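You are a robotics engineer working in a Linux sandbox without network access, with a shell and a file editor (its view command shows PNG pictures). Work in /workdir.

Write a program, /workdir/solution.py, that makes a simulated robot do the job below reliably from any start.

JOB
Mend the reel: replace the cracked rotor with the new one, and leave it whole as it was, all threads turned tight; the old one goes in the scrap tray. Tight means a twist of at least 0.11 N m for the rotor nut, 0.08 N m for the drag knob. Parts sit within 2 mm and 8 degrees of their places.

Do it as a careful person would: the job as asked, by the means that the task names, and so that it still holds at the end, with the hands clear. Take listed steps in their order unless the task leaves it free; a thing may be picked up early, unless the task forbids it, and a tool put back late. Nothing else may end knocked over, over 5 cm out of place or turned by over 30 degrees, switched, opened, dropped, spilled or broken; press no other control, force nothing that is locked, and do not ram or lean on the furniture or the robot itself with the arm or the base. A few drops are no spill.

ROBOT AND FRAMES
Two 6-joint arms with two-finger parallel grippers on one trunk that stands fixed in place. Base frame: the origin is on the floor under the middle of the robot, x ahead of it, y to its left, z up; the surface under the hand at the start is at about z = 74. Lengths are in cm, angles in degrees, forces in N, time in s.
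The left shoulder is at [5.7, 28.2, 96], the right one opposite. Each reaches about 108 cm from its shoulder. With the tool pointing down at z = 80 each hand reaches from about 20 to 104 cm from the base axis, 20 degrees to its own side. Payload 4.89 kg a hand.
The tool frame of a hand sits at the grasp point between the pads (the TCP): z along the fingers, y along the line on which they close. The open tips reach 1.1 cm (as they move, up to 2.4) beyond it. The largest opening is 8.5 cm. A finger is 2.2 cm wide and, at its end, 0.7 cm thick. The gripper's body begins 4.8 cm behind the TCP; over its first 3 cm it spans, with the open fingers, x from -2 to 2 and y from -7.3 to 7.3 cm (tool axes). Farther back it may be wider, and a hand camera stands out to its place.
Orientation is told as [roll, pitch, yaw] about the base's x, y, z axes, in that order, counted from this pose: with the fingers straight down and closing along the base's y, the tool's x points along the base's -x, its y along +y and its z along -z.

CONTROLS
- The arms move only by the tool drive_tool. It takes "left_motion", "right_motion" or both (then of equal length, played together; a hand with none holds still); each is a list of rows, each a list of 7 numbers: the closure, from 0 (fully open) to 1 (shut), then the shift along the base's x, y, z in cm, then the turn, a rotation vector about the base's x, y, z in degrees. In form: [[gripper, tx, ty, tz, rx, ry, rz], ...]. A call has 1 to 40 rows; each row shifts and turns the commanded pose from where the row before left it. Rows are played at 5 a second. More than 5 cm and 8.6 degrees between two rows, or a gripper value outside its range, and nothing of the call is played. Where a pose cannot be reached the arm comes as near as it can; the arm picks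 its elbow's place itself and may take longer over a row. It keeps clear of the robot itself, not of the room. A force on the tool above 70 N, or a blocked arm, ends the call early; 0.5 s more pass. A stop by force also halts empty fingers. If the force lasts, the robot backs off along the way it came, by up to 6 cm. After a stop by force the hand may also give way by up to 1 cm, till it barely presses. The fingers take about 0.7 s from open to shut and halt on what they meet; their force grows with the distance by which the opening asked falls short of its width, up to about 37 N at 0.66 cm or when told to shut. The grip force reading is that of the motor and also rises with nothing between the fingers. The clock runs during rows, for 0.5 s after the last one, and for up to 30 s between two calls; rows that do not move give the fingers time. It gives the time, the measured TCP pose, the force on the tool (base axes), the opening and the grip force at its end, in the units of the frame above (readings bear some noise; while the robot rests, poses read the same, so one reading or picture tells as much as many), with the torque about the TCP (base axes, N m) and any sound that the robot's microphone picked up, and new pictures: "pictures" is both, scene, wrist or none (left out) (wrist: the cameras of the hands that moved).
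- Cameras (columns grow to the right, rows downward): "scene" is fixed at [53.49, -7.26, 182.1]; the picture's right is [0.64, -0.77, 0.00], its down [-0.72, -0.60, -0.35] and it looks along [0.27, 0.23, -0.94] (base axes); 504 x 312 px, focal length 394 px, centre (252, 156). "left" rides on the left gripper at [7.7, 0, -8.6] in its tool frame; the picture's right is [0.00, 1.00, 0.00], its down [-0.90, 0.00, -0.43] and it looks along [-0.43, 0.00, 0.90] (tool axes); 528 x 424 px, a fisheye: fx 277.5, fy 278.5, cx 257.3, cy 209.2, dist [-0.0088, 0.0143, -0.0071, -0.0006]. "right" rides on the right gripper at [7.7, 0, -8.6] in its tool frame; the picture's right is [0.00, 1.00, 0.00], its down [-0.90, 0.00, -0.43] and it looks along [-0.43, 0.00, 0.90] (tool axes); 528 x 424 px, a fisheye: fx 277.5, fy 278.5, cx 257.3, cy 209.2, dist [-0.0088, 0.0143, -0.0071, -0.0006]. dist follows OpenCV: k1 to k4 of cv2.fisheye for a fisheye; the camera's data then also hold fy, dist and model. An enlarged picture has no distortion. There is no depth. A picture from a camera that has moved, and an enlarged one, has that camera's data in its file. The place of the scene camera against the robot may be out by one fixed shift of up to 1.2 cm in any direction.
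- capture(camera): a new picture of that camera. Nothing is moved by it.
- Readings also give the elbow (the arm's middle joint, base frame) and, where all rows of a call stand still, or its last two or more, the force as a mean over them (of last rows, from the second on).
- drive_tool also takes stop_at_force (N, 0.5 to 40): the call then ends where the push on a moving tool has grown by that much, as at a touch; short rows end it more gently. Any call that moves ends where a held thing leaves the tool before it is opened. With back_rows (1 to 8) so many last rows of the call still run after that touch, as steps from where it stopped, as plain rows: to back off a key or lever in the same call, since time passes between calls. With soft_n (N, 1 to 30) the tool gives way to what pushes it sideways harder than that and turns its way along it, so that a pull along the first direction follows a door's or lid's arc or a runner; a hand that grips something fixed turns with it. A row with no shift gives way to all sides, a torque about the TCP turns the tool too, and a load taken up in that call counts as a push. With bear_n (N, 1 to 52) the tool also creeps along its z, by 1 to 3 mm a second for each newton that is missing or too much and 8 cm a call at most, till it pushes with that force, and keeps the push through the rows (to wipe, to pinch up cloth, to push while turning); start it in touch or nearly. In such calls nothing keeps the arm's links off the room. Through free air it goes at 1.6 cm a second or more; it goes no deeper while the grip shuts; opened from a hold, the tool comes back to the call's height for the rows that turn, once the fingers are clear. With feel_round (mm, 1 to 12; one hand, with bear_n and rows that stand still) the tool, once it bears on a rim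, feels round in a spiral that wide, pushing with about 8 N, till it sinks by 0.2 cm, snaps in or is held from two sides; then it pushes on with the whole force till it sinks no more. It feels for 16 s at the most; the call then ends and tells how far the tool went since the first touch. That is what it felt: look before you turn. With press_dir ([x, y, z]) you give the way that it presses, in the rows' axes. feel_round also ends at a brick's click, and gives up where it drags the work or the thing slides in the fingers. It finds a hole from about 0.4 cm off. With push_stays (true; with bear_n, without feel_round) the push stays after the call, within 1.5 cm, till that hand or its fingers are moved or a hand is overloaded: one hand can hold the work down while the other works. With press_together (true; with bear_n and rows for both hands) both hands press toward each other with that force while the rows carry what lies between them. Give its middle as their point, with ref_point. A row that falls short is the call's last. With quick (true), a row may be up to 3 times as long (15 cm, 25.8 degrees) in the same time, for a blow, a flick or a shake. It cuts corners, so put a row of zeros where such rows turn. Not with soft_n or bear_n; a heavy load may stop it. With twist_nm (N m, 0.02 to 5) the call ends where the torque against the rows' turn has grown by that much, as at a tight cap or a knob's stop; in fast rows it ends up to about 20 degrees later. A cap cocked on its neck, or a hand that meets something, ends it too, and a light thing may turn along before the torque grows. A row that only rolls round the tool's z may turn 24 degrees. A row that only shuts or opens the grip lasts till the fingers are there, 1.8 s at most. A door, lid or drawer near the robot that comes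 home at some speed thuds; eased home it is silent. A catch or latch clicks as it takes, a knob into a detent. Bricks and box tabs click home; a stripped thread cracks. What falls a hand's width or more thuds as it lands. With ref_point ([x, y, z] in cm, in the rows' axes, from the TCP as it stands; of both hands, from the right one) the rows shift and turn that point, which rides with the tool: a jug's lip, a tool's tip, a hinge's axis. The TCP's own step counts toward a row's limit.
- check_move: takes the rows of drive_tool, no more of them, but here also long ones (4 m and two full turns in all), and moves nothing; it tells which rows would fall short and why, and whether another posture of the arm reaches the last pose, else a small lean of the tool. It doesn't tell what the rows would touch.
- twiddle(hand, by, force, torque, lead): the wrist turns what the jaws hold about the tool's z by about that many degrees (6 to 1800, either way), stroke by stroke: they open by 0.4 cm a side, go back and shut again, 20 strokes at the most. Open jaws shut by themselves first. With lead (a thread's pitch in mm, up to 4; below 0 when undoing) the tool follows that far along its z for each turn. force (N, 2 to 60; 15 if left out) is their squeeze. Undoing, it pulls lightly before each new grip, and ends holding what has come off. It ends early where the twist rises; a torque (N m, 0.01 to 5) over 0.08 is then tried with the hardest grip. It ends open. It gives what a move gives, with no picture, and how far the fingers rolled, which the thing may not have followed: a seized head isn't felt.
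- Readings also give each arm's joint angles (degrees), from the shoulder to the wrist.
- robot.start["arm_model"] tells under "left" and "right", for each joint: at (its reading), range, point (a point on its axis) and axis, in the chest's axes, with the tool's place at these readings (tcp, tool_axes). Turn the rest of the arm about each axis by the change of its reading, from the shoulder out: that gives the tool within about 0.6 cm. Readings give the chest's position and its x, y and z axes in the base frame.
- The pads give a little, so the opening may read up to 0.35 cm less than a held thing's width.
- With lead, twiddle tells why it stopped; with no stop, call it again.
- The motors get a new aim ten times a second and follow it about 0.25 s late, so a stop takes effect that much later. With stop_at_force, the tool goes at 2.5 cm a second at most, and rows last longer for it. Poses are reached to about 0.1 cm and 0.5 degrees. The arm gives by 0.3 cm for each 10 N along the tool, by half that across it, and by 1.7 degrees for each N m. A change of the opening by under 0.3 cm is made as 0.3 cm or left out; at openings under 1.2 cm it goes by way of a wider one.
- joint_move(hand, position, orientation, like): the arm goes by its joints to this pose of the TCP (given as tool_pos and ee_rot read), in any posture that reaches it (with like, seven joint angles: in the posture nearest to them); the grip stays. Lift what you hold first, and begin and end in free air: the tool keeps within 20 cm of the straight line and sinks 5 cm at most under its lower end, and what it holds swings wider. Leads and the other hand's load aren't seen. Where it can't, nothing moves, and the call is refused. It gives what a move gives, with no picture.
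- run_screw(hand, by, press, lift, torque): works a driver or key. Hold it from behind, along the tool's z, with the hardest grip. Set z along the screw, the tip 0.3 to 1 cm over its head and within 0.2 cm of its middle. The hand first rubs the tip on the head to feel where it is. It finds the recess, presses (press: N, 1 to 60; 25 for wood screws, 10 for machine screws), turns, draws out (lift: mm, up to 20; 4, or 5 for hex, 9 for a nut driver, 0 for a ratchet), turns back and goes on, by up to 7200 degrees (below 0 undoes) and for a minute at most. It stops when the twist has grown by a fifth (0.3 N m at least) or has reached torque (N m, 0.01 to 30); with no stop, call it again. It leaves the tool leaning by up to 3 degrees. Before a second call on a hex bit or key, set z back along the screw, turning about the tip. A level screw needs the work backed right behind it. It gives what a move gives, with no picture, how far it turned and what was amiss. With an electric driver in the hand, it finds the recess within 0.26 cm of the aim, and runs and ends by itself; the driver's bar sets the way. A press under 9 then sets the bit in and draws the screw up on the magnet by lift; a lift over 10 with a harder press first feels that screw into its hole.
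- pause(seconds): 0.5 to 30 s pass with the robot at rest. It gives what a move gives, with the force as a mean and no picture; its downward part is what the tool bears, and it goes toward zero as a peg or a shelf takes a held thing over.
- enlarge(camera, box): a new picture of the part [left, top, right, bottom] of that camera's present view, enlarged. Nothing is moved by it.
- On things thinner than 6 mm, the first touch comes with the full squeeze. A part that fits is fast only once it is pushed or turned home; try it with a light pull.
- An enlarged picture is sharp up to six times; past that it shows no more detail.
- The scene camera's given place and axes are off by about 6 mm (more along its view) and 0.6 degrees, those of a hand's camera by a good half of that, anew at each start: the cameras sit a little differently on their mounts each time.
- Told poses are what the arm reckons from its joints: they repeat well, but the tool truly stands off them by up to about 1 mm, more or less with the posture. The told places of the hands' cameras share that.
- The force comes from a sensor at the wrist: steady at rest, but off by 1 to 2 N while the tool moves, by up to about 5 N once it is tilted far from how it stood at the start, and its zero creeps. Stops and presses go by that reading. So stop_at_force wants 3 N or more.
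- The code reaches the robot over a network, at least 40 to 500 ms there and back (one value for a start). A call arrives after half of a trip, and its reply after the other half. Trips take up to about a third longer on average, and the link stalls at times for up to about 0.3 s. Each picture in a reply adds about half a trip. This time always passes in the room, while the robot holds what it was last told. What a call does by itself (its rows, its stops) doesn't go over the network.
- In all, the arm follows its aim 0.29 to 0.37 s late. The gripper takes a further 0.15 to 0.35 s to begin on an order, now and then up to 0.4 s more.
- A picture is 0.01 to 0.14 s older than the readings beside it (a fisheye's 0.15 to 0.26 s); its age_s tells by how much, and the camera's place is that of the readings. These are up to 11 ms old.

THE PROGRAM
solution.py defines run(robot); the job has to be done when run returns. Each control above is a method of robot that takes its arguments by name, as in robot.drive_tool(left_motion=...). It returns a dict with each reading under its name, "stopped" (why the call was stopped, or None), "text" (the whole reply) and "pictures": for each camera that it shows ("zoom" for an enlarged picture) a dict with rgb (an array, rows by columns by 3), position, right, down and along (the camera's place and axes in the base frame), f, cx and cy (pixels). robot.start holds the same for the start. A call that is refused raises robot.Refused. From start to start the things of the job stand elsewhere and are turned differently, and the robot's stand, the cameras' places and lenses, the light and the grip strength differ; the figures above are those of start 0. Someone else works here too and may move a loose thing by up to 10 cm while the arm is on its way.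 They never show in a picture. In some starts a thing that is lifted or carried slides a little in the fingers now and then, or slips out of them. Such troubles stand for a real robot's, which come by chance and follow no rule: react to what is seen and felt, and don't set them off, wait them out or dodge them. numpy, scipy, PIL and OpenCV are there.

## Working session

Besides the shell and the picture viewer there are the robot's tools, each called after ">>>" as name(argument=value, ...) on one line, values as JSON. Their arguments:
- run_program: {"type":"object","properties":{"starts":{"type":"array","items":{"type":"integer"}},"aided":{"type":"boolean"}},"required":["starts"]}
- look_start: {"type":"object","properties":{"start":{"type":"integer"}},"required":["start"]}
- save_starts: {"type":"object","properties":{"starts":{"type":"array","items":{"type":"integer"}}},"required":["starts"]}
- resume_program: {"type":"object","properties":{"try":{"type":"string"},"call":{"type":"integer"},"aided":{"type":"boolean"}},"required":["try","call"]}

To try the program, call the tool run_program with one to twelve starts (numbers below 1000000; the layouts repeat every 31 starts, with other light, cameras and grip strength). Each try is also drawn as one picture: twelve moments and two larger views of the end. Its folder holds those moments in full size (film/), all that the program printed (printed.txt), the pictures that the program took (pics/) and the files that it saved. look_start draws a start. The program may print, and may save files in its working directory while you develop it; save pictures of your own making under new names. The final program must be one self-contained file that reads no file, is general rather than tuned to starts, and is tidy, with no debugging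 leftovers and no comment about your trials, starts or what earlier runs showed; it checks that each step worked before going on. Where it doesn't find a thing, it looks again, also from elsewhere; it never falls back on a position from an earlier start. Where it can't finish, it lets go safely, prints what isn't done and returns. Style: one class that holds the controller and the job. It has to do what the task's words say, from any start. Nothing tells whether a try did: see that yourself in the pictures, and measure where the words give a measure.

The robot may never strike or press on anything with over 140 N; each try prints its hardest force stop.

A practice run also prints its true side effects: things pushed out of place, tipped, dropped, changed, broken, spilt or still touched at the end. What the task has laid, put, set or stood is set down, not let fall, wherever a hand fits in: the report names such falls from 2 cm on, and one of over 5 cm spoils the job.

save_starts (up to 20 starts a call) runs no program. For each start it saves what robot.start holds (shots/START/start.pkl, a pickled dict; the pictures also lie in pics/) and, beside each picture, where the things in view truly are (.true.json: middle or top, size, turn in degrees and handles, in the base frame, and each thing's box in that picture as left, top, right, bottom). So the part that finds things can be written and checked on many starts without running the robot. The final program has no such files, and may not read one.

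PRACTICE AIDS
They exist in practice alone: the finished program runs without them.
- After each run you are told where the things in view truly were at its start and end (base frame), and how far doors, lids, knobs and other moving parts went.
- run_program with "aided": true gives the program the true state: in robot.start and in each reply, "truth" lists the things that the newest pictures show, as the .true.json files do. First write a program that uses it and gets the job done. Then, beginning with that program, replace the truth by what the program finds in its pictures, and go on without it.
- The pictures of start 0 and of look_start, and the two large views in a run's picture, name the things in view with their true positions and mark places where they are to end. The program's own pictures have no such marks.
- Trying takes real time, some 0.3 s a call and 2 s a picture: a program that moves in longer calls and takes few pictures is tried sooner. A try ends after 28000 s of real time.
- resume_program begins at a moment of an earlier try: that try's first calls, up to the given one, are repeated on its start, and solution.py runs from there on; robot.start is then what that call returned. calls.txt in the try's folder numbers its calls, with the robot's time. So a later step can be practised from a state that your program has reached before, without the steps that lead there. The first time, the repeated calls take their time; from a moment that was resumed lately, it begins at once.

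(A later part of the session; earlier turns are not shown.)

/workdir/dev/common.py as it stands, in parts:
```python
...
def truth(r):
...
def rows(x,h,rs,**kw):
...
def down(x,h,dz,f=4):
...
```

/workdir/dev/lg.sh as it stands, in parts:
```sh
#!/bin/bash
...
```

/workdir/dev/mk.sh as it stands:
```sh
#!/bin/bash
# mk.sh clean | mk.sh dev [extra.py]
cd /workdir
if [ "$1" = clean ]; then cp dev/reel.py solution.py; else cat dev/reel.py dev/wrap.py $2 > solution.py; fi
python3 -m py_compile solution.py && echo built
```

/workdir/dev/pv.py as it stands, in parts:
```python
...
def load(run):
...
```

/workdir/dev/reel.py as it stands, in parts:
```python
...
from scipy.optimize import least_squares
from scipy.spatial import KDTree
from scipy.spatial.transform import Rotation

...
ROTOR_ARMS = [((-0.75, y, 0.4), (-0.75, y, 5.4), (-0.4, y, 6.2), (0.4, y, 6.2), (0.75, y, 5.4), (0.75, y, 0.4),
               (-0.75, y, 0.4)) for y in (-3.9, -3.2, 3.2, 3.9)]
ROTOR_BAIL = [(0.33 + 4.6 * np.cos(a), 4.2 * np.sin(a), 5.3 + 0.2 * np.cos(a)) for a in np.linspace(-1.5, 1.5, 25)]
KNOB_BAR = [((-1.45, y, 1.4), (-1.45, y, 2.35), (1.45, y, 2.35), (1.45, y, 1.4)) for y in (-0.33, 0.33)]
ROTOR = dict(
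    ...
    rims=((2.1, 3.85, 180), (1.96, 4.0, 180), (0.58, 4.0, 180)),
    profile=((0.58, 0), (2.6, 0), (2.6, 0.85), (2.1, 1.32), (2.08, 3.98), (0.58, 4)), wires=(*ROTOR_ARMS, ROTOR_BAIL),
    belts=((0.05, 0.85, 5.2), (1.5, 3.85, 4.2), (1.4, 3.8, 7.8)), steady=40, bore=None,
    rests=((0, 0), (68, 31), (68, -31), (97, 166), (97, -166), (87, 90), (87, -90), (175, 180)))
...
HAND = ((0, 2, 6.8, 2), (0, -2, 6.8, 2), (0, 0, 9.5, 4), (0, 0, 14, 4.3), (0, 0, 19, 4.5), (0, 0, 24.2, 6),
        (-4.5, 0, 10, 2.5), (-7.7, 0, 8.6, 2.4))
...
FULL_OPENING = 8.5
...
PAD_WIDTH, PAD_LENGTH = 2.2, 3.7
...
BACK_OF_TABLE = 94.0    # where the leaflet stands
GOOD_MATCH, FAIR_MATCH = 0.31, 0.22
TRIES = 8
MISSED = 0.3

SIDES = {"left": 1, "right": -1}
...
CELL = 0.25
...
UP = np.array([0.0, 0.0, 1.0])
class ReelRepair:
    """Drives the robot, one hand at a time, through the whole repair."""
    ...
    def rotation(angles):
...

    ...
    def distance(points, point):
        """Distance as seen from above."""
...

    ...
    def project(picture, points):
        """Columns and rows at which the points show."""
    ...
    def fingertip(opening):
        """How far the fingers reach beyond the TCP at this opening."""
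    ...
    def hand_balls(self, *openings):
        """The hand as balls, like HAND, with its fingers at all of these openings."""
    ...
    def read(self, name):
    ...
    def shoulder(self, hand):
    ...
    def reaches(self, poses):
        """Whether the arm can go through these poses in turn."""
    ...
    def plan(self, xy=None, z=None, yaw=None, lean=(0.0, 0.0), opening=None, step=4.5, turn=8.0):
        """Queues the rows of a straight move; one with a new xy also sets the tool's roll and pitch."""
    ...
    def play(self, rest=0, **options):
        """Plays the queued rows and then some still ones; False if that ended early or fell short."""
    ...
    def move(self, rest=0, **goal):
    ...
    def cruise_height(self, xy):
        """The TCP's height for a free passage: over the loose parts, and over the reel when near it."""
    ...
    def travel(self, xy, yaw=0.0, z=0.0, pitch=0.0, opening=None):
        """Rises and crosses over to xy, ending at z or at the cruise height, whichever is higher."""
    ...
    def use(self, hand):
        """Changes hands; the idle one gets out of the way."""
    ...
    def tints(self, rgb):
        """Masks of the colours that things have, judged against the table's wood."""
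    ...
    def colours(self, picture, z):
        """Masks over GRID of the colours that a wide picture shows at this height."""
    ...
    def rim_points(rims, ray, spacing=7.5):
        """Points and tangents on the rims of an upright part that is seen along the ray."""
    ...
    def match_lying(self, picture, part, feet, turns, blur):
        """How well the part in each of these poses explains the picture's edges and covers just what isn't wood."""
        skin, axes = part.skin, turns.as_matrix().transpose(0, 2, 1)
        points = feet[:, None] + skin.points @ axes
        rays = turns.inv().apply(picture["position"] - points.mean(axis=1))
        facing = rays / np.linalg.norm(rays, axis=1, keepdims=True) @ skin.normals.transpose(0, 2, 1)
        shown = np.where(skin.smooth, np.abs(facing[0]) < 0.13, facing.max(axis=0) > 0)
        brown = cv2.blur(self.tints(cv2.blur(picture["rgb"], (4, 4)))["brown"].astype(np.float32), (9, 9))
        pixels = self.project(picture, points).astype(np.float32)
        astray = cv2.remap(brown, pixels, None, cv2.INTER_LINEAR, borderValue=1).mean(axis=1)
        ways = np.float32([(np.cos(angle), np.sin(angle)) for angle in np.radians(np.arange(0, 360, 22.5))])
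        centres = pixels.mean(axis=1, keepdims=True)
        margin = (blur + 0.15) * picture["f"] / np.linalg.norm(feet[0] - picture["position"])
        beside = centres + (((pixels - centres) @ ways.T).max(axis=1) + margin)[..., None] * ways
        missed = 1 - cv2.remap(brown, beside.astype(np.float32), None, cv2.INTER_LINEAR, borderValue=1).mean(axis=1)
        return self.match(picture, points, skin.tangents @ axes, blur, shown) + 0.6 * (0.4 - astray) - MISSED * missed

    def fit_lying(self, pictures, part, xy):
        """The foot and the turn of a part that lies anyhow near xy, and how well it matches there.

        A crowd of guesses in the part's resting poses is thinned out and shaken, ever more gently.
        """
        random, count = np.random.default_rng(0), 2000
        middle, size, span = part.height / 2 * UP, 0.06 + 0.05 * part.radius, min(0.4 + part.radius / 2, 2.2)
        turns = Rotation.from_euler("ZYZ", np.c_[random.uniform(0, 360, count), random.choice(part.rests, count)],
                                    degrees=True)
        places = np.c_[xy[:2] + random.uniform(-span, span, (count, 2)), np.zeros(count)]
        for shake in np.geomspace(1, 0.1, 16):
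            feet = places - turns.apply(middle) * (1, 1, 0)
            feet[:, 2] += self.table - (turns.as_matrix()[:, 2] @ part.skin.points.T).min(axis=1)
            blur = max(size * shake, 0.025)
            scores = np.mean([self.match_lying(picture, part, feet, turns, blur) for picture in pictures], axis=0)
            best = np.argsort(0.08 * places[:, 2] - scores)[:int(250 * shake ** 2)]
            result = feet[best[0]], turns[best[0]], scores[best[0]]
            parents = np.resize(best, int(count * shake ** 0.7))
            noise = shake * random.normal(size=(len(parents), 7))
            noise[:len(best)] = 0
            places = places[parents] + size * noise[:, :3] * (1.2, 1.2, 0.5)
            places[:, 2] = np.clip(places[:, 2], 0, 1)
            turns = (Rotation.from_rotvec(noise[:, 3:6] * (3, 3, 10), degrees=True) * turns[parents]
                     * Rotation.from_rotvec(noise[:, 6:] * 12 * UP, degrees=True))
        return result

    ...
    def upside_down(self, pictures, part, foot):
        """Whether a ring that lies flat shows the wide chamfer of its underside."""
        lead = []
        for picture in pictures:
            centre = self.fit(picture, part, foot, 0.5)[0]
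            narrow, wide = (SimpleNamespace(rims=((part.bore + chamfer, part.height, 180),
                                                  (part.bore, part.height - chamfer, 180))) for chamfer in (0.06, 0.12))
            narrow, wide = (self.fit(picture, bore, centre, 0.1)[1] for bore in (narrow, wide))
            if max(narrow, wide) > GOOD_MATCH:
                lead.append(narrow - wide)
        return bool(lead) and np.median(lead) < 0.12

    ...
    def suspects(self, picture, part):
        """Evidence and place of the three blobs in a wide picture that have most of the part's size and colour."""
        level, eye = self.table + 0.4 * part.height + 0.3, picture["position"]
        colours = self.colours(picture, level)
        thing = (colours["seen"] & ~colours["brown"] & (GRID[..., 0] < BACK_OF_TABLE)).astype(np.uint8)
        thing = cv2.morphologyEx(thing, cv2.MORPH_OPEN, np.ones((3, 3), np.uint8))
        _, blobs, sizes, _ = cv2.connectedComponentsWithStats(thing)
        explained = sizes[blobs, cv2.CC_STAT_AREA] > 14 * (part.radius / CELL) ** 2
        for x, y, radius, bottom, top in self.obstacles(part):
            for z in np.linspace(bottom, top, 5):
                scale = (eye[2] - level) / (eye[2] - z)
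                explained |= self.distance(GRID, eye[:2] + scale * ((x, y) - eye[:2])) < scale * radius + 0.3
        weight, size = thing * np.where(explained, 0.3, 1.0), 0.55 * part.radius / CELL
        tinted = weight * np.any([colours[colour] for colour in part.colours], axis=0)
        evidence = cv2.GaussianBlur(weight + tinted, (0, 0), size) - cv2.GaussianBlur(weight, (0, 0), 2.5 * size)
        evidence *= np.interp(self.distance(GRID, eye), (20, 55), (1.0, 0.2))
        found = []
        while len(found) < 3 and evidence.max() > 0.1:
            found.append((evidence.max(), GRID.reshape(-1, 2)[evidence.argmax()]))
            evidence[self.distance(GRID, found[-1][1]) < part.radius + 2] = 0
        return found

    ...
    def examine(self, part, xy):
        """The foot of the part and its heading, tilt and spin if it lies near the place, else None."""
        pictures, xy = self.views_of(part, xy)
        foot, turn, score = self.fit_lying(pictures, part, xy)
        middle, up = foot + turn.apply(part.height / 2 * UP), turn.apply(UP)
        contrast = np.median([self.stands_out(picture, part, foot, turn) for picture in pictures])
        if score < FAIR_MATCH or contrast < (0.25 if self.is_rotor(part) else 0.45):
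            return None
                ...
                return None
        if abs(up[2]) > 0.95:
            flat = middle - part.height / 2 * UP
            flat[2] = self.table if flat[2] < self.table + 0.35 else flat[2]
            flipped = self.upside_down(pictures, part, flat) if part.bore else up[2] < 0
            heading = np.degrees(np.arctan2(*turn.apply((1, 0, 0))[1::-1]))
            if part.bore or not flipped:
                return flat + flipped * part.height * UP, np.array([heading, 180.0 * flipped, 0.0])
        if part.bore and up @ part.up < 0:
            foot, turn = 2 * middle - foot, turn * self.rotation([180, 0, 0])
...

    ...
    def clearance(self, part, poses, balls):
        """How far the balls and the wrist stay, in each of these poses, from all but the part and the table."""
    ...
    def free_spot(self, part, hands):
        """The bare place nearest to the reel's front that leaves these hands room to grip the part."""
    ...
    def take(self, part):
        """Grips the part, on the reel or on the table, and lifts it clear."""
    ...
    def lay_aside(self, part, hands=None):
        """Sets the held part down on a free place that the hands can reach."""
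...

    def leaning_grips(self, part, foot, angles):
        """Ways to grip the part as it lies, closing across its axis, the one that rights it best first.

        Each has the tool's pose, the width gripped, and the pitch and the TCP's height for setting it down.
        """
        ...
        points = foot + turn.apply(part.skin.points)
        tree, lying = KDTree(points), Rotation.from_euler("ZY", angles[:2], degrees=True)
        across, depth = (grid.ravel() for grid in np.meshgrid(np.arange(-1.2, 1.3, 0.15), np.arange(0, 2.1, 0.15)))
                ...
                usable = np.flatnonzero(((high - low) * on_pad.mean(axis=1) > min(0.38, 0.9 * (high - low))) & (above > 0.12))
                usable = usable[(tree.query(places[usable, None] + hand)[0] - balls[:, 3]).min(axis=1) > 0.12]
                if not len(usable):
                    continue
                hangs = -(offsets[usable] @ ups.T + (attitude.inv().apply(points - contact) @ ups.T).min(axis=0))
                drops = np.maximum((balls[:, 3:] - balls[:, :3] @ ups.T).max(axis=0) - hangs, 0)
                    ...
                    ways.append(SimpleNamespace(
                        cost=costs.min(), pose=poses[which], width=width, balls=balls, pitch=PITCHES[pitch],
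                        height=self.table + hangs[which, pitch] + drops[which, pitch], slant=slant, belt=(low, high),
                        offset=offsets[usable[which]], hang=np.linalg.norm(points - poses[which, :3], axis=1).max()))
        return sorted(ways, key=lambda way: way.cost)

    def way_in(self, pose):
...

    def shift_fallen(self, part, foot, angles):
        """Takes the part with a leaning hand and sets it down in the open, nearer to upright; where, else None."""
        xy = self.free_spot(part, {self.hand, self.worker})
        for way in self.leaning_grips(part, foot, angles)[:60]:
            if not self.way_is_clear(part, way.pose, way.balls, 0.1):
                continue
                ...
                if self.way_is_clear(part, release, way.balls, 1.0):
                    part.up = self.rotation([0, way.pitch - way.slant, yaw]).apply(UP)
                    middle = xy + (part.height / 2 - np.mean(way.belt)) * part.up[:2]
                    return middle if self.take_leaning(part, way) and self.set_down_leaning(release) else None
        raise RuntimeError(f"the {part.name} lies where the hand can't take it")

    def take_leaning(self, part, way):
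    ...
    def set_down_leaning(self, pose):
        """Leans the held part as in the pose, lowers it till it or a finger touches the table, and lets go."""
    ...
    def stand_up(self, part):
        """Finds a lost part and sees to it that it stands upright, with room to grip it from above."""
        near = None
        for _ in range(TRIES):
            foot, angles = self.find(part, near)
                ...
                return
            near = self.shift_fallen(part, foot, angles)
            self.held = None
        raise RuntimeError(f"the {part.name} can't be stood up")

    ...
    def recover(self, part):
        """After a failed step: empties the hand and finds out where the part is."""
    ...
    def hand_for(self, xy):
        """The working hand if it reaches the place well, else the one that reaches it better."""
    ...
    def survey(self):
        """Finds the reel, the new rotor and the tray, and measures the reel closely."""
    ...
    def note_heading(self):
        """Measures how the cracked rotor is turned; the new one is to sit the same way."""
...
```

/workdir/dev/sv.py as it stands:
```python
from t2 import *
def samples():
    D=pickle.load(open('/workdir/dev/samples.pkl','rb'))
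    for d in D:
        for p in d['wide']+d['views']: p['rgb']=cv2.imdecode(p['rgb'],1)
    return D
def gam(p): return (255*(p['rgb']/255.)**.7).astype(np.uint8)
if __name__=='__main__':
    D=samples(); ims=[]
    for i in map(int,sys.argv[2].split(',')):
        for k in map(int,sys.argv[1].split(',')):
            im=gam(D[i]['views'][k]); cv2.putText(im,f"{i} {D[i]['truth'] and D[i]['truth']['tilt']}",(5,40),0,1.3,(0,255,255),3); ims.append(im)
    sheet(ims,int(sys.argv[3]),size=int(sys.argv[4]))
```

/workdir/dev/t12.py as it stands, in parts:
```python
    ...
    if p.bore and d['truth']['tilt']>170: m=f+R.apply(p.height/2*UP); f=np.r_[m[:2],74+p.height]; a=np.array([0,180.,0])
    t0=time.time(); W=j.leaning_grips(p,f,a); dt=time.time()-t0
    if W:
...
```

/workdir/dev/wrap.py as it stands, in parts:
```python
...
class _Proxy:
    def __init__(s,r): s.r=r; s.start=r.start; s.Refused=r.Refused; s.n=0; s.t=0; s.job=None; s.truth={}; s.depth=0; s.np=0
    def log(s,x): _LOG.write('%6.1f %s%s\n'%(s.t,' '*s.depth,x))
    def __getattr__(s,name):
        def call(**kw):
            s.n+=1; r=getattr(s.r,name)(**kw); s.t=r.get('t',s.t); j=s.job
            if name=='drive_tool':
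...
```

View /workdir/runs/017_start8/film.png

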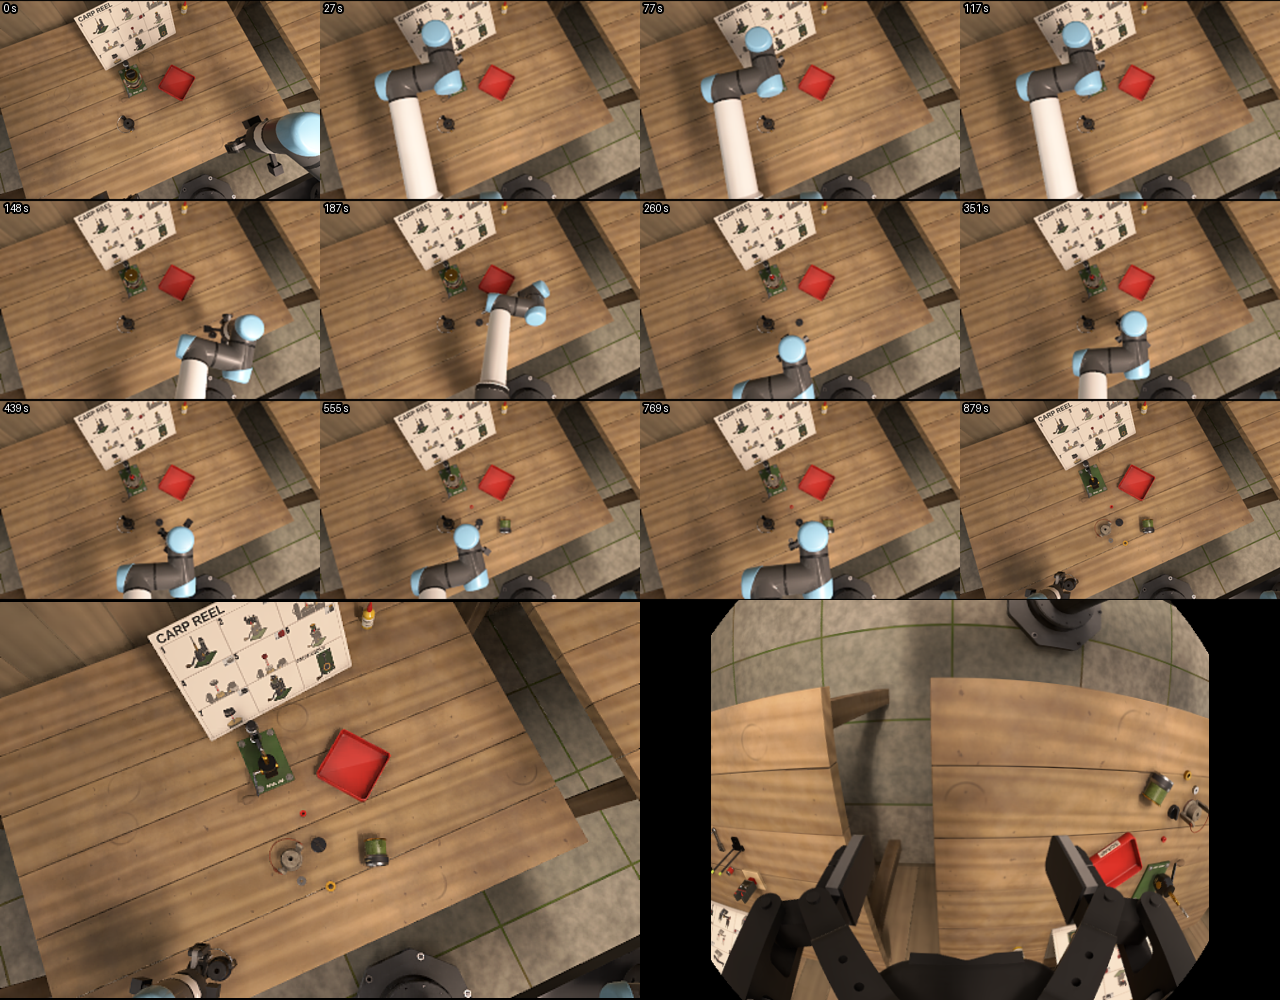

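```bash
cd /workdir/dev; W=200 ./lg.sh 017_start3 785 807 | cut -c1-200; python3 - <<'E'
s=open('reel.py').read()
def rep(a,b,n=1):
    global s
    assert s.count(a)==n,(a,s.count(a)); s=s.replace(a,b)
rep("MISSED = 0.3\n",""); rep("- MISSED * missed","- 0.3 * missed")
rep("GOOD_MATCH, FAIR_MATCH = 0.31, 0.22","GOOD_MATCH, FAIR_MATCH = 0.31, 0.17")
rep("min(0.4 + part.radius / 2, 2.2)","min(0.4 + part.radius / 2, 2.6)")
rep("explained = sizes[blobs, cv2.CC_STAT_AREA] > 14 * (part.radius / CELL) ** 2\n",
    "explained = (sizes[blobs, cv2.CC_STAT_AREA] > 14 * (part.radius / CELL) ** 2) | (sizes[blobs, cv2.CC_STAT_TOP] == 0)\n")
rep("KNOB_BAR = ","ROTOR_HINGES = [((-0.5, y, 5.7), (-0.5, y, 4.9), (0.5, y, 4.9), (1.5, 1.07 * y, 5.3)) for y in (-4.2, 4.2)]\nKNOB_BAR = ")
rep("profile=((0.58, 0), (2.6, 0), (2.6, 0.85), (2.1, 1.32), (2.08, 3.98), (0.58, 4)), wires=(*ROTOR_ARMS, ROTOR_BAIL),",
    "profile=((0.58, 0), (2.6, 0), (2.6, 0.85), (2.1, 1.32), (2.08, 3.98), (0.58, 4)),\n    wires=(*ROTOR_ARMS, *ROTOR_HINGES, ROTOR_BAIL),")
rep("(1.4, 3.8, 7.8))","(1.2, 3.0, 7.8))")
rep('''        """Whether a ring that lies flat shows the wide chamfer of its underside."""
        lead = []
''','''        """Whether a part that lies flat shows its underside: a ring its wide chamfer, the spool no gold."""
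        if not part.bore:
            ring = foot + self.rim_points([(0.7 * part.radius, part.height, 180)], UP)[0]
            seen = [cv2.remap(picture["rgb"], self.project(picture, ring[None]).astype(np.float32), None, cv2.INTER_LINEAR)
                    for picture in pictures]
            return self.tints(np.vstack(seen))[part.colours[0]].mean() < 0.3
        lead = []
''')
rep('''        if abs(up[2]) > 0.95:
            flat = middle - part.height / 2 * UP
            flat[2] = self.table if flat[2] < self.table + 0.35 else flat[2]
            flipped = self.upside_down(pictures, part, flat) if part.bore else up[2] < 0
            heading = np.degrees(np.arctan2(*turn.apply((1, 0, 0))[1::-1]))
            if part.bore or not flipped:
                return flat + flipped * part.height * UP, np.array([heading, 180.0 * flipped, 0.0])
''','''        if up[2] > 0.95 or (abs(up[2]) > 0.85 and not part.wires):
            flat = middle - part.height / 2 * UP
            flat[2] = self.table if flat[2] < self.table + 0.35 else flat[2]
            flipped = not part.wires and self.upside_down(pictures, part, flat)
            heading = np.degrees(np.arctan2(*turn.apply((1, 0, 0))[1::-1]))
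            return flat + flipped * part.height * UP, np.array([heading, 180.0 * flipped, 0.0])
''')
rep("from scipy.spatial import KDTree\n","")
rep("tree, lying = KDTree(points), Rotation","lying = Rotation")
rep('''                usable = usable[(tree.query(places[usable, None] + hand)[0] - balls[:, 3]).min(axis=1) > 0.12]
''','''                local = attitude.inv().apply(points - contact)
                usable = usable[self.fits_hand(local + offsets[usable, None], width)]
''')
rep("(attitude.inv().apply(points - contact) @ ups.T)","(local @ ups.T)")
rep('''    def leaning_grips(self''','''    def fits_hand(self, points, width):
        """Whether each set of points, placed like HAND, stays off the hand that closes on this width."""
        x, y, z = np.moveaxis(points, -1, 0)
        outside, rise = np.abs(y) - width / 2, z + self.fingertip(width)
        finger = (rise > -0.2) & (np.abs(x) < PAD_WIDTH / 2 + 0.2) & (outside < 1.6)
        knuckle = (rise > PAD_LENGTH - 0.2) & (np.abs(x) < 2.0)
        return ~((outside > 0.08) & (finger | knuckle) | (z > 4.6)).any(axis=-1)

    def leaning_grips(self''')
rep('''    def shift_fallen(self, part, foot, angles):''','''    def shift_fallen(self, part, foot, angles, tried):''')
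rep('''        for way in self.leaning_grips(part, foot, angles)[:60]:
''','''        ways = self.leaning_grips(part, foot, angles)
        for way, earlier in product(ways, tried):
            way.cost += 0.6 * (way.width == earlier.width and abs(way.slant - earlier.slant) < 15)
        for way in sorted(ways, key=lambda way: way.cost)[:60]:
''')
rep("        return sorted(ways, key=lambda way: way.cost)\n","        return ways\n")
rep('''closing across its axis, the one that rights it best first.

        Each has the tool's pose, the width gripped, and the pitch and the TCP's height for setting it down.''','''closing across its axis.

        Each has the tool's pose, the width gripped, the pitch and the TCP's height for setting the part
        down, and a cost that is lowest for a roomy, sure grip that rights it.''')
rep('''                    part.up = self.rotation([0, way.pitch - way.slant, yaw]).apply(UP)
                    middle = xy + (part.height / 2 - np.mean(way.belt)) * part.up[:2]
                    return middle if self.take_leaning(part, way) and self.set_down_leaning(release) else None
''','''                    tried.append(way)
                    if not self.take_leaning(part, way):
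                        return foot + Rotation.from_euler("ZYZ", angles, degrees=True).apply(part.height / 2 * UP)
                    part.up = self.rotation([0, way.pitch - way.slant, yaw]).apply(UP)
                    middle = xy + (part.height / 2 - np.mean(way.belt)) * part.up[:2]
                    return middle if self.set_down_leaning(release) else None
''')
rep('''"""Takes the part with a leaning hand and sets it down in the open, nearer to upright; where, else None."""''','''"""Tries to set the part down in the open, nearer to upright; returns where it should now be, if known."""''')
rep("        near = None\n        for _ in range(TRIES):","        near, tried = None, []\n        for _ in range(TRIES):")
rep("self.shift_fallen(part, foot, angles)\n","self.shift_fallen(part, foot, angles, tried)\n")
open('reel.py','w').write(s)
s=open('t12.py').read()
s=s.replace("W=j.leaning_grips(p,f,a);","W=sorted(j.leaning_grips(p,f,a),key=lambda w:w.cost);")
open('t12.py','w').write(s)
E
python3 t12.py | sort -s -k2,2 | awk '$2=="rotor" || NR%3==0' | cut -c1-120
cat > t18.py <<'E'
from t16 import *
res=pickle.load(open('poses2.pkl','rb'))
for i,d in enumerate(X):
    p=PT[d['name']]; f,R=res[i]; up=R.apply(UP); j.table=d['table']; j.colours(d['wide'],74); j.axis=None
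    if abs(up[2])>.85 and not p.wires and d['truth']:
        flat=f+R.apply(p.height/2*UP)-p.height/2*UP; flat[2]=j.table
        u=j.upside_down(d['views'],p,flat); print(d['name'][-3:],d['truth']['tilt'],'ok' if u==(d['truth']['tilt']>90) else 'WRONG %d'%i,end=' | ')
E
python3 t18.py
```

```text
 797.1 < bail_heading ([81.97,-4.98,83.2],179.00,14) -> 179.00 
 799.8 #351 r n22 sf10 p[81.97,-4.98,92.98] e[-0.0,-0.0,-6.82] r[-0.1,-0.1,87.8] F[0.1,0.2,-0.8] w1.5 g1.7 stop 9  LEFT
 799.8 < take -> False {offset=[0.05,0.01,5.65],width=4.20,hang=5.60,force=0.40,turn=91.20}
 799.8 TUMBLED cracked rotor
 799.8 > recover (cracked rotor) 
 802.9 > find_on_shaft (cracked rotor) 
 806.3 < find_on_shaft -> True 
 806.3 < recover -> None 
 806.3 RESULT cracked rotor: ok 6s tilt 0 at [80.7,-5.0,86.3]
9  knob tilt142 n132 cost2.26 w3.8 lean52 rpy[  0. -52.  50.] slant90 pitch54 ->tilt36 drop0.00 off[-0.6   0.   -1.81] 1
28  knob tilt176 n217 cost5.86 w3.8 lean41 rpy[-0. 41. -8.] slant-135 pitch-45 ->tilt90 drop0.00 off[-0.45  0.   -1.66] 
8 pacer tilt84 n34 cost1.32 w1.6 lean12 rpy[  0. -12.  -9.] slant72 pitch54 ->tilt18 drop0.00 off[ 0.6   0.   -1.95] 0.2
24 pacer tilt180 n228 cost6.75 w1.6 lean54 rpy[  0.  54. -60.] slant-126 pitch-36 ->tilt90 drop0.41 off[ 0.75  0.   -2.2
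6 r nut tilt180 n222 cost6.26 w2.5 lean54 rpy[  0.  54. -45.] slant-126 pitch-36 ->tilt90 drop-0.00 off[ 0.75  0.   -2.2
30 r nut tilt180 n197 cost6.26 w2.5 lean54 rpy[ 0. 54.  0.] slant-126 pitch-36 ->tilt90 drop0.00 off[ 0.75  0.   -2.22] 
7 rotor tilt96 n41 cost1.45 w7.8 lean52 rpy[-22. -49. -36.] slant45 pitch45 ->tilt0 drop0.00 off[-0.45  0.   -1.37] 0.5s
14 rotor tilt98 n45 cost1.47 w7.8 lean54 rpy[-17.  52.  84.] slant-45 pitch-45 ->tilt0 drop-0.00 off[ 0.15  0.   -1.37] 
15 rotor tilt69 n66 cost0.77 w7.8 lean41 rpy[ 33.  26. 132.] slant-36 pitch-36 ->tilt0 drop0.00 off[-0.15  0.   -0.77] 0
26 rotor tilt68 n33 cost0.76 w7.8 lean40 rpy[33. 25. 36.] slant-36 pitch-36 ->tilt0 drop0.00 off[-0.    0.   -0.77] 0.5s
27 rotor tilt97 n37 cost1.47 w7.8 lean54 rpy[-21. -51. -70.] slant45 pitch45 ->tilt0 drop0.00 off[-0.45  0.   -1.37] 0.6
31 rotor tilt96 n10 cost1.45 w7.8 lean52 rpy[ 19. -49.  -1.] slant45 pitch45 ->tilt0 drop0.00 off[-0.45  0.   -1.37] 0.3
32 rotor tilt85 n66 cost1.39 w4.2 lean4 rpy[ 0. -4. 93.] slant81 pitch54 ->tilt27 drop-0.00 off[-0.45  0.   -1.61] 3.9s
36 rotor tilt68 n47 cost0.76 w7.8 lean40 rpy[-32.  25. -65.] slant-36 pitch-36 ->tilt0 drop0.00 off[-0.15  0.   -0.77] 0
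40 rotor tilt68 n66 cost0.75 w7.8 lean39 rpy[  31.  -25. -127.] slant36 pitch36 ->tilt0 drop0.00 off[-0.45  0.   -0.77] 
41 rotor tilt97 n27 cost1.47 w7.8 lean54 rpy[-24. -50.  39.] slant45 pitch45 ->tilt0 drop-0.00 off[-0.45  0.   -1.37] 0.
0 spool tilt88 n171 cost0.88 w5.3 lean52 rpy[  0. -52.   2.] slant36 pitch36 ->tilt0 drop0.00 off[ 0.3   0.   -1.43] 4.1
10 spool tilt83 n79 cost5.07 w5.3 lean7 rpy[ 0. -7. -1.] slant-90 pitch0 ->tilt90 drop0.00 off[-0.45  0.   -1.43] 4.1s
23 spool tilt89 n155 cost0.89 w5.3 lean44 rpy[  0. -44. -15.] slant45 pitch45 ->tilt0 drop0.00 off[ 0.45  0.   -1.43] 3.
42 spool tilt90 n134 cost1.16 w5.3 lean38 rpy[ 18.  34. -10.] slant-54 pitch-42 ->tilt12 drop-0.00 off[ 0.3   0.   -1.43
18 wheel tilt86 n31 cost1.17 w2.3 lean23 rpy[  0. -23. -11.] slant63 pitch54 ->tilt9 drop0.01 off[ 0.6   0.   -1.93] 0.4
ool 0 ok | ool 0 ok | cer 0 ok | eel 180 ok | nut 0 ok | ool 0 ok | cer 0 ok | eel 180 ok | ool 0 ok | ool 0 ok | ool 0 ok | ool 0 ok | cer 180 ok | eel 180 ok | nut 180 ok | ool 0 ok | ool 0 ok | eel 180 ok | nut 180 ok | ool 0 ok | ool 0 ok | cer 0 ok | eel 180 ok | nut 180 ok | eel 180 ok | nut 180 ok | eel 180 ok | cer 180 ok | nut 180 ok | cer 180 ok | nut 180 ok | nut 180 ok | 
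```

```bash
cd /workdir/dev; python3 - <<'E'
s=open('reel.py').read()
def rep(a,b,n=1):
    global s
    assert s.count(a)==n,(a,s.count(a)); s=s.replace(a,b)
rep("PAD_WIDTH / 2 + 0.2) & (outside < 1.6)","PAD_WIDTH / 2 + 0.4) & (outside < 1.6)")
rep("cost=costs.min(), pose","cost=costs.min() + 2 * max(width + 1.4 - FULL_OPENING, 0), pose")
open('reel.py','w').write(s)
s=open('wrap.py').read()
rep("            s.n+=1; r=getattr","""            if name=='drive_tool' and s.inject is not None and s.job.held and 'stop_at_force' not in kw:
                key=s.job.hand+'_motion'; rows=np.array(kw[key]); way=np.cumsum(np.linalg.norm(rows[:,1:3],axis=1))
                if way[-1]>8:
                    k=max(int(np.searchsorted(way,s.inject*way[-1]))-2,0); rows[k:,0]=max(0,1-(s.job.hold.width+1.5)/8.5); kw[key]=rows.tolist()
                    s.log(f'INJECT {s.job.held.name} {s.inject:.2f} row {k}/{len(rows)}'); s.inject=None
            s.n+=1; r=getattr""")
rep("s.depth=0; s.np=0","s.depth=0; s.np=0; s.inject=None")
open('wrap.py','w').write(s)
E
python3 t12.py | sort -s -k2,2 | awk '$2=="rotor"' | cut -c1-120
cat > x6.py <<'E'
class _Cap(Exception): pass
def _tumble(job,part,rng):
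    xy=job.free_spot(part,{job.hand}); d=xy-job.shoulder(job.hand)[:2]; bearing=np.degrees(np.arctan2(d[1],d[0]))
    for _ in range(8):
        th=rng.uniform(60,95); yaw=bearing-SIDES[job.hand]*12+rng.uniform(-20,20)
        z=job.table+max(10*np.sin(np.radians(th+8))-24.2*np.cos(np.radians(th+8))+9,9)
        poses=[np.r_[xy,max(z,job.cruise_height(xy)),0,0,yaw],np.r_[xy,z,0,-th,yaw],np.r_[xy,z,0,-th-8,yaw]]
        if job.distance(xy,job.shoulder(job.hand))>58 and job.clearance(part,poses,job.hand_balls(8.5)).min()>1 and job.reaches(poses): break
    else: th=44; z=job.table+14
    if job.travel(xy,yaw,z=z):
        job.plan(xy,z,lean=(0,-th))
        if job.play():
            job.plan(xy,lean=(0,-th-8),opening=FULL_OPENING,turn=3); job.play(rest=3)
        job.held=None
        job.move(xy=xy,z=job.table+22)
def MAIN(job):
    P=job.robot; rng=np.random.default_rng(int(abs(P.start['left_tool_pos'][0])*1000)+SEED)
    job.survey(); limit=[1e9]; f=ReelRepair.examine
    def capped(self,*a):
        if P.t>limit[0]: raise _Cap()
        return f(self,*a)
    ReelRepair.examine=capped
    order=[*job.stack,job.old_rotor]; order.insert(rng.integers(0,5),job.new_rotor)
    for part in order:
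        if part.name=='spool spacer': job.note_heading()
        for k in range(2):
            if P.t>TOTAL or (k and rng.random()<.45): break
            t0=P.t; res='ok'; mode='-'
            try:
                job.use(job.worker if part.on_reel else job.hand_for(part.place)); out=part.on_reel
                if job.take(part):
                    if rng.random()<TUMBLE: mode='tumble'; _tumble(job,part,rng)
                    else:
                        P.inject=rng.random(); mode=('out' if out else 'in')+'%.1f'%P.inject
                        if out or job.hand!=job.worker: job.lay_aside(part)
                        else: job.travel(job.axis,rng.uniform(-120,120))
                        P.inject=None
                t0=P.t; limit[0]=t0+240; P.log(f'TUMBLED {part.name} {mode}')
                job.recover(part)
            except _Cap: res='cap'
            except Exception as e: P.log(_tb.format_exc()); job.rows=[]; res=str(e)[-40:]
            t=P.truth.get({'new rotor':'rotor'}.get(part.name,part.name))
            msg=f"RESULT {part.name} {mode}: {res} {P.t-t0:.0f}s"+(f" tilt {t['tilt']}" if t and t['at']>t0 else '')+(f" at {t['centre']}" if t and t['at']>t0 and res!='ok' else '')
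            P.log(msg); print(msg[7:])
            if res!='ok': part.on_reel=False; break
SEED,TOTAL,TUMBLE=1,820,0.3
E
./mk.sh dev dev/x6.py; python3 t13.py 0 7 24
```

```text
7 rotor tilt96 n31 cost2.85 w7.8 lean52 rpy[-22. -49. -36.] slant45 pitch45 ->tilt0 drop0.00 off[-0.45  0.   -1.37] 0.5s
14 rotor tilt98 n35 cost2.87 w7.8 lean54 rpy[-17.  52.  84.] slant-45 pitch-45 ->tilt0 drop0.00 off[ 0.3   0.   -1.37] 0
15 rotor tilt69 n61 cost1.08 w4.2 lean54 rpy[  38.  -41. -115.] slant18 pitch18 ->tilt0 drop-0.00 off[ 0.15  0.   -2.06]
26 rotor tilt68 n30 cost1.27 w5.2 lean28 rpy[-28.   2.  -5.] slant-63 pitch-45 ->tilt18 drop-0.00 off[-0.45  0.   -1.45]
27 rotor tilt97 n32 cost2.87 w7.8 lean54 rpy[-21. -51. -70.] slant45 pitch45 ->tilt0 drop0.00 off[-0.45  0.   -1.37] 0.5
31 rotor tilt96 n10 cost2.85 w7.8 lean52 rpy[ 19. -49.  -1.] slant45 pitch45 ->tilt0 drop0.00 off[-0.45  0.   -1.37] 0.3
32 rotor tilt85 n64 cost1.39 w4.2 lean4 rpy[ 0. -4. 93.] slant81 pitch54 ->tilt27 drop0.00 off[-0.15  0.   -1.61] 3.6s
36 rotor tilt68 n44 cost1.07 w4.2 lean53 rpy[37. 40.  1.] slant-18 pitch-18 ->tilt0 drop0.00 off[-0.9   0.   -2.06] 0.7s
40 rotor tilt68 n62 cost0.94 w4.2 lean52 rpy[ 37.  40. 118.] slant-18 pitch-18 ->tilt0 drop-0.00 off[-0.75  0.   -1.91] 
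41 rotor tilt97 n21 cost2.87 w7.8 lean54 rpy[-24. -50.  39.] slant45 pitch45 ->tilt0 drop-0.00 off[-0.45  0.   -1.37] 0.
built
Traceback (most recent call last):
  File "/workdir/dev/t13.py", line 30, in <module>
    foot,ang=j.find(p); p.place=foot; r=j.shift_fallen(p,foot,ang)
                                        ~~~~~~~~~~~~~~^^^^^^^^^^^^
TypeError: ReelRepair.shift_fallen() missing 1 required positional argument: 'tried'
```

```bash
cd /workdir/dev; sed -i 's/shift_fallen(p,foot,ang)/shift_fallen(p,foot,ang,[])/' t13.py; python3 t13.py 0 7 24 && cp reel.py bak/reel_018.py
```

```text
0 spool [68.1 12.2 76.7] [-177.   90.    3.] [64.9, 12.1, 76.8] [55.5  18.25] 169 2 [55.5 22.5 90.   0.  -0.  90. ]
7 new rotor [57.9 29.5 76.7] [ 129.   97. -166.] [56.2, 32.3, 77.4] [ 55.25 -19.  ] 172 2 [ 55.2 -14.2  90.    0.   -0.   90. ]
24 spool spacer [39.7  6.4 75. ] [ 89. 180.   0.] [39.6, 6.4, 74.5] [55.25 11.75] 167 2 [55.2  6.9 90.  -0.  -0.  90. ]
```

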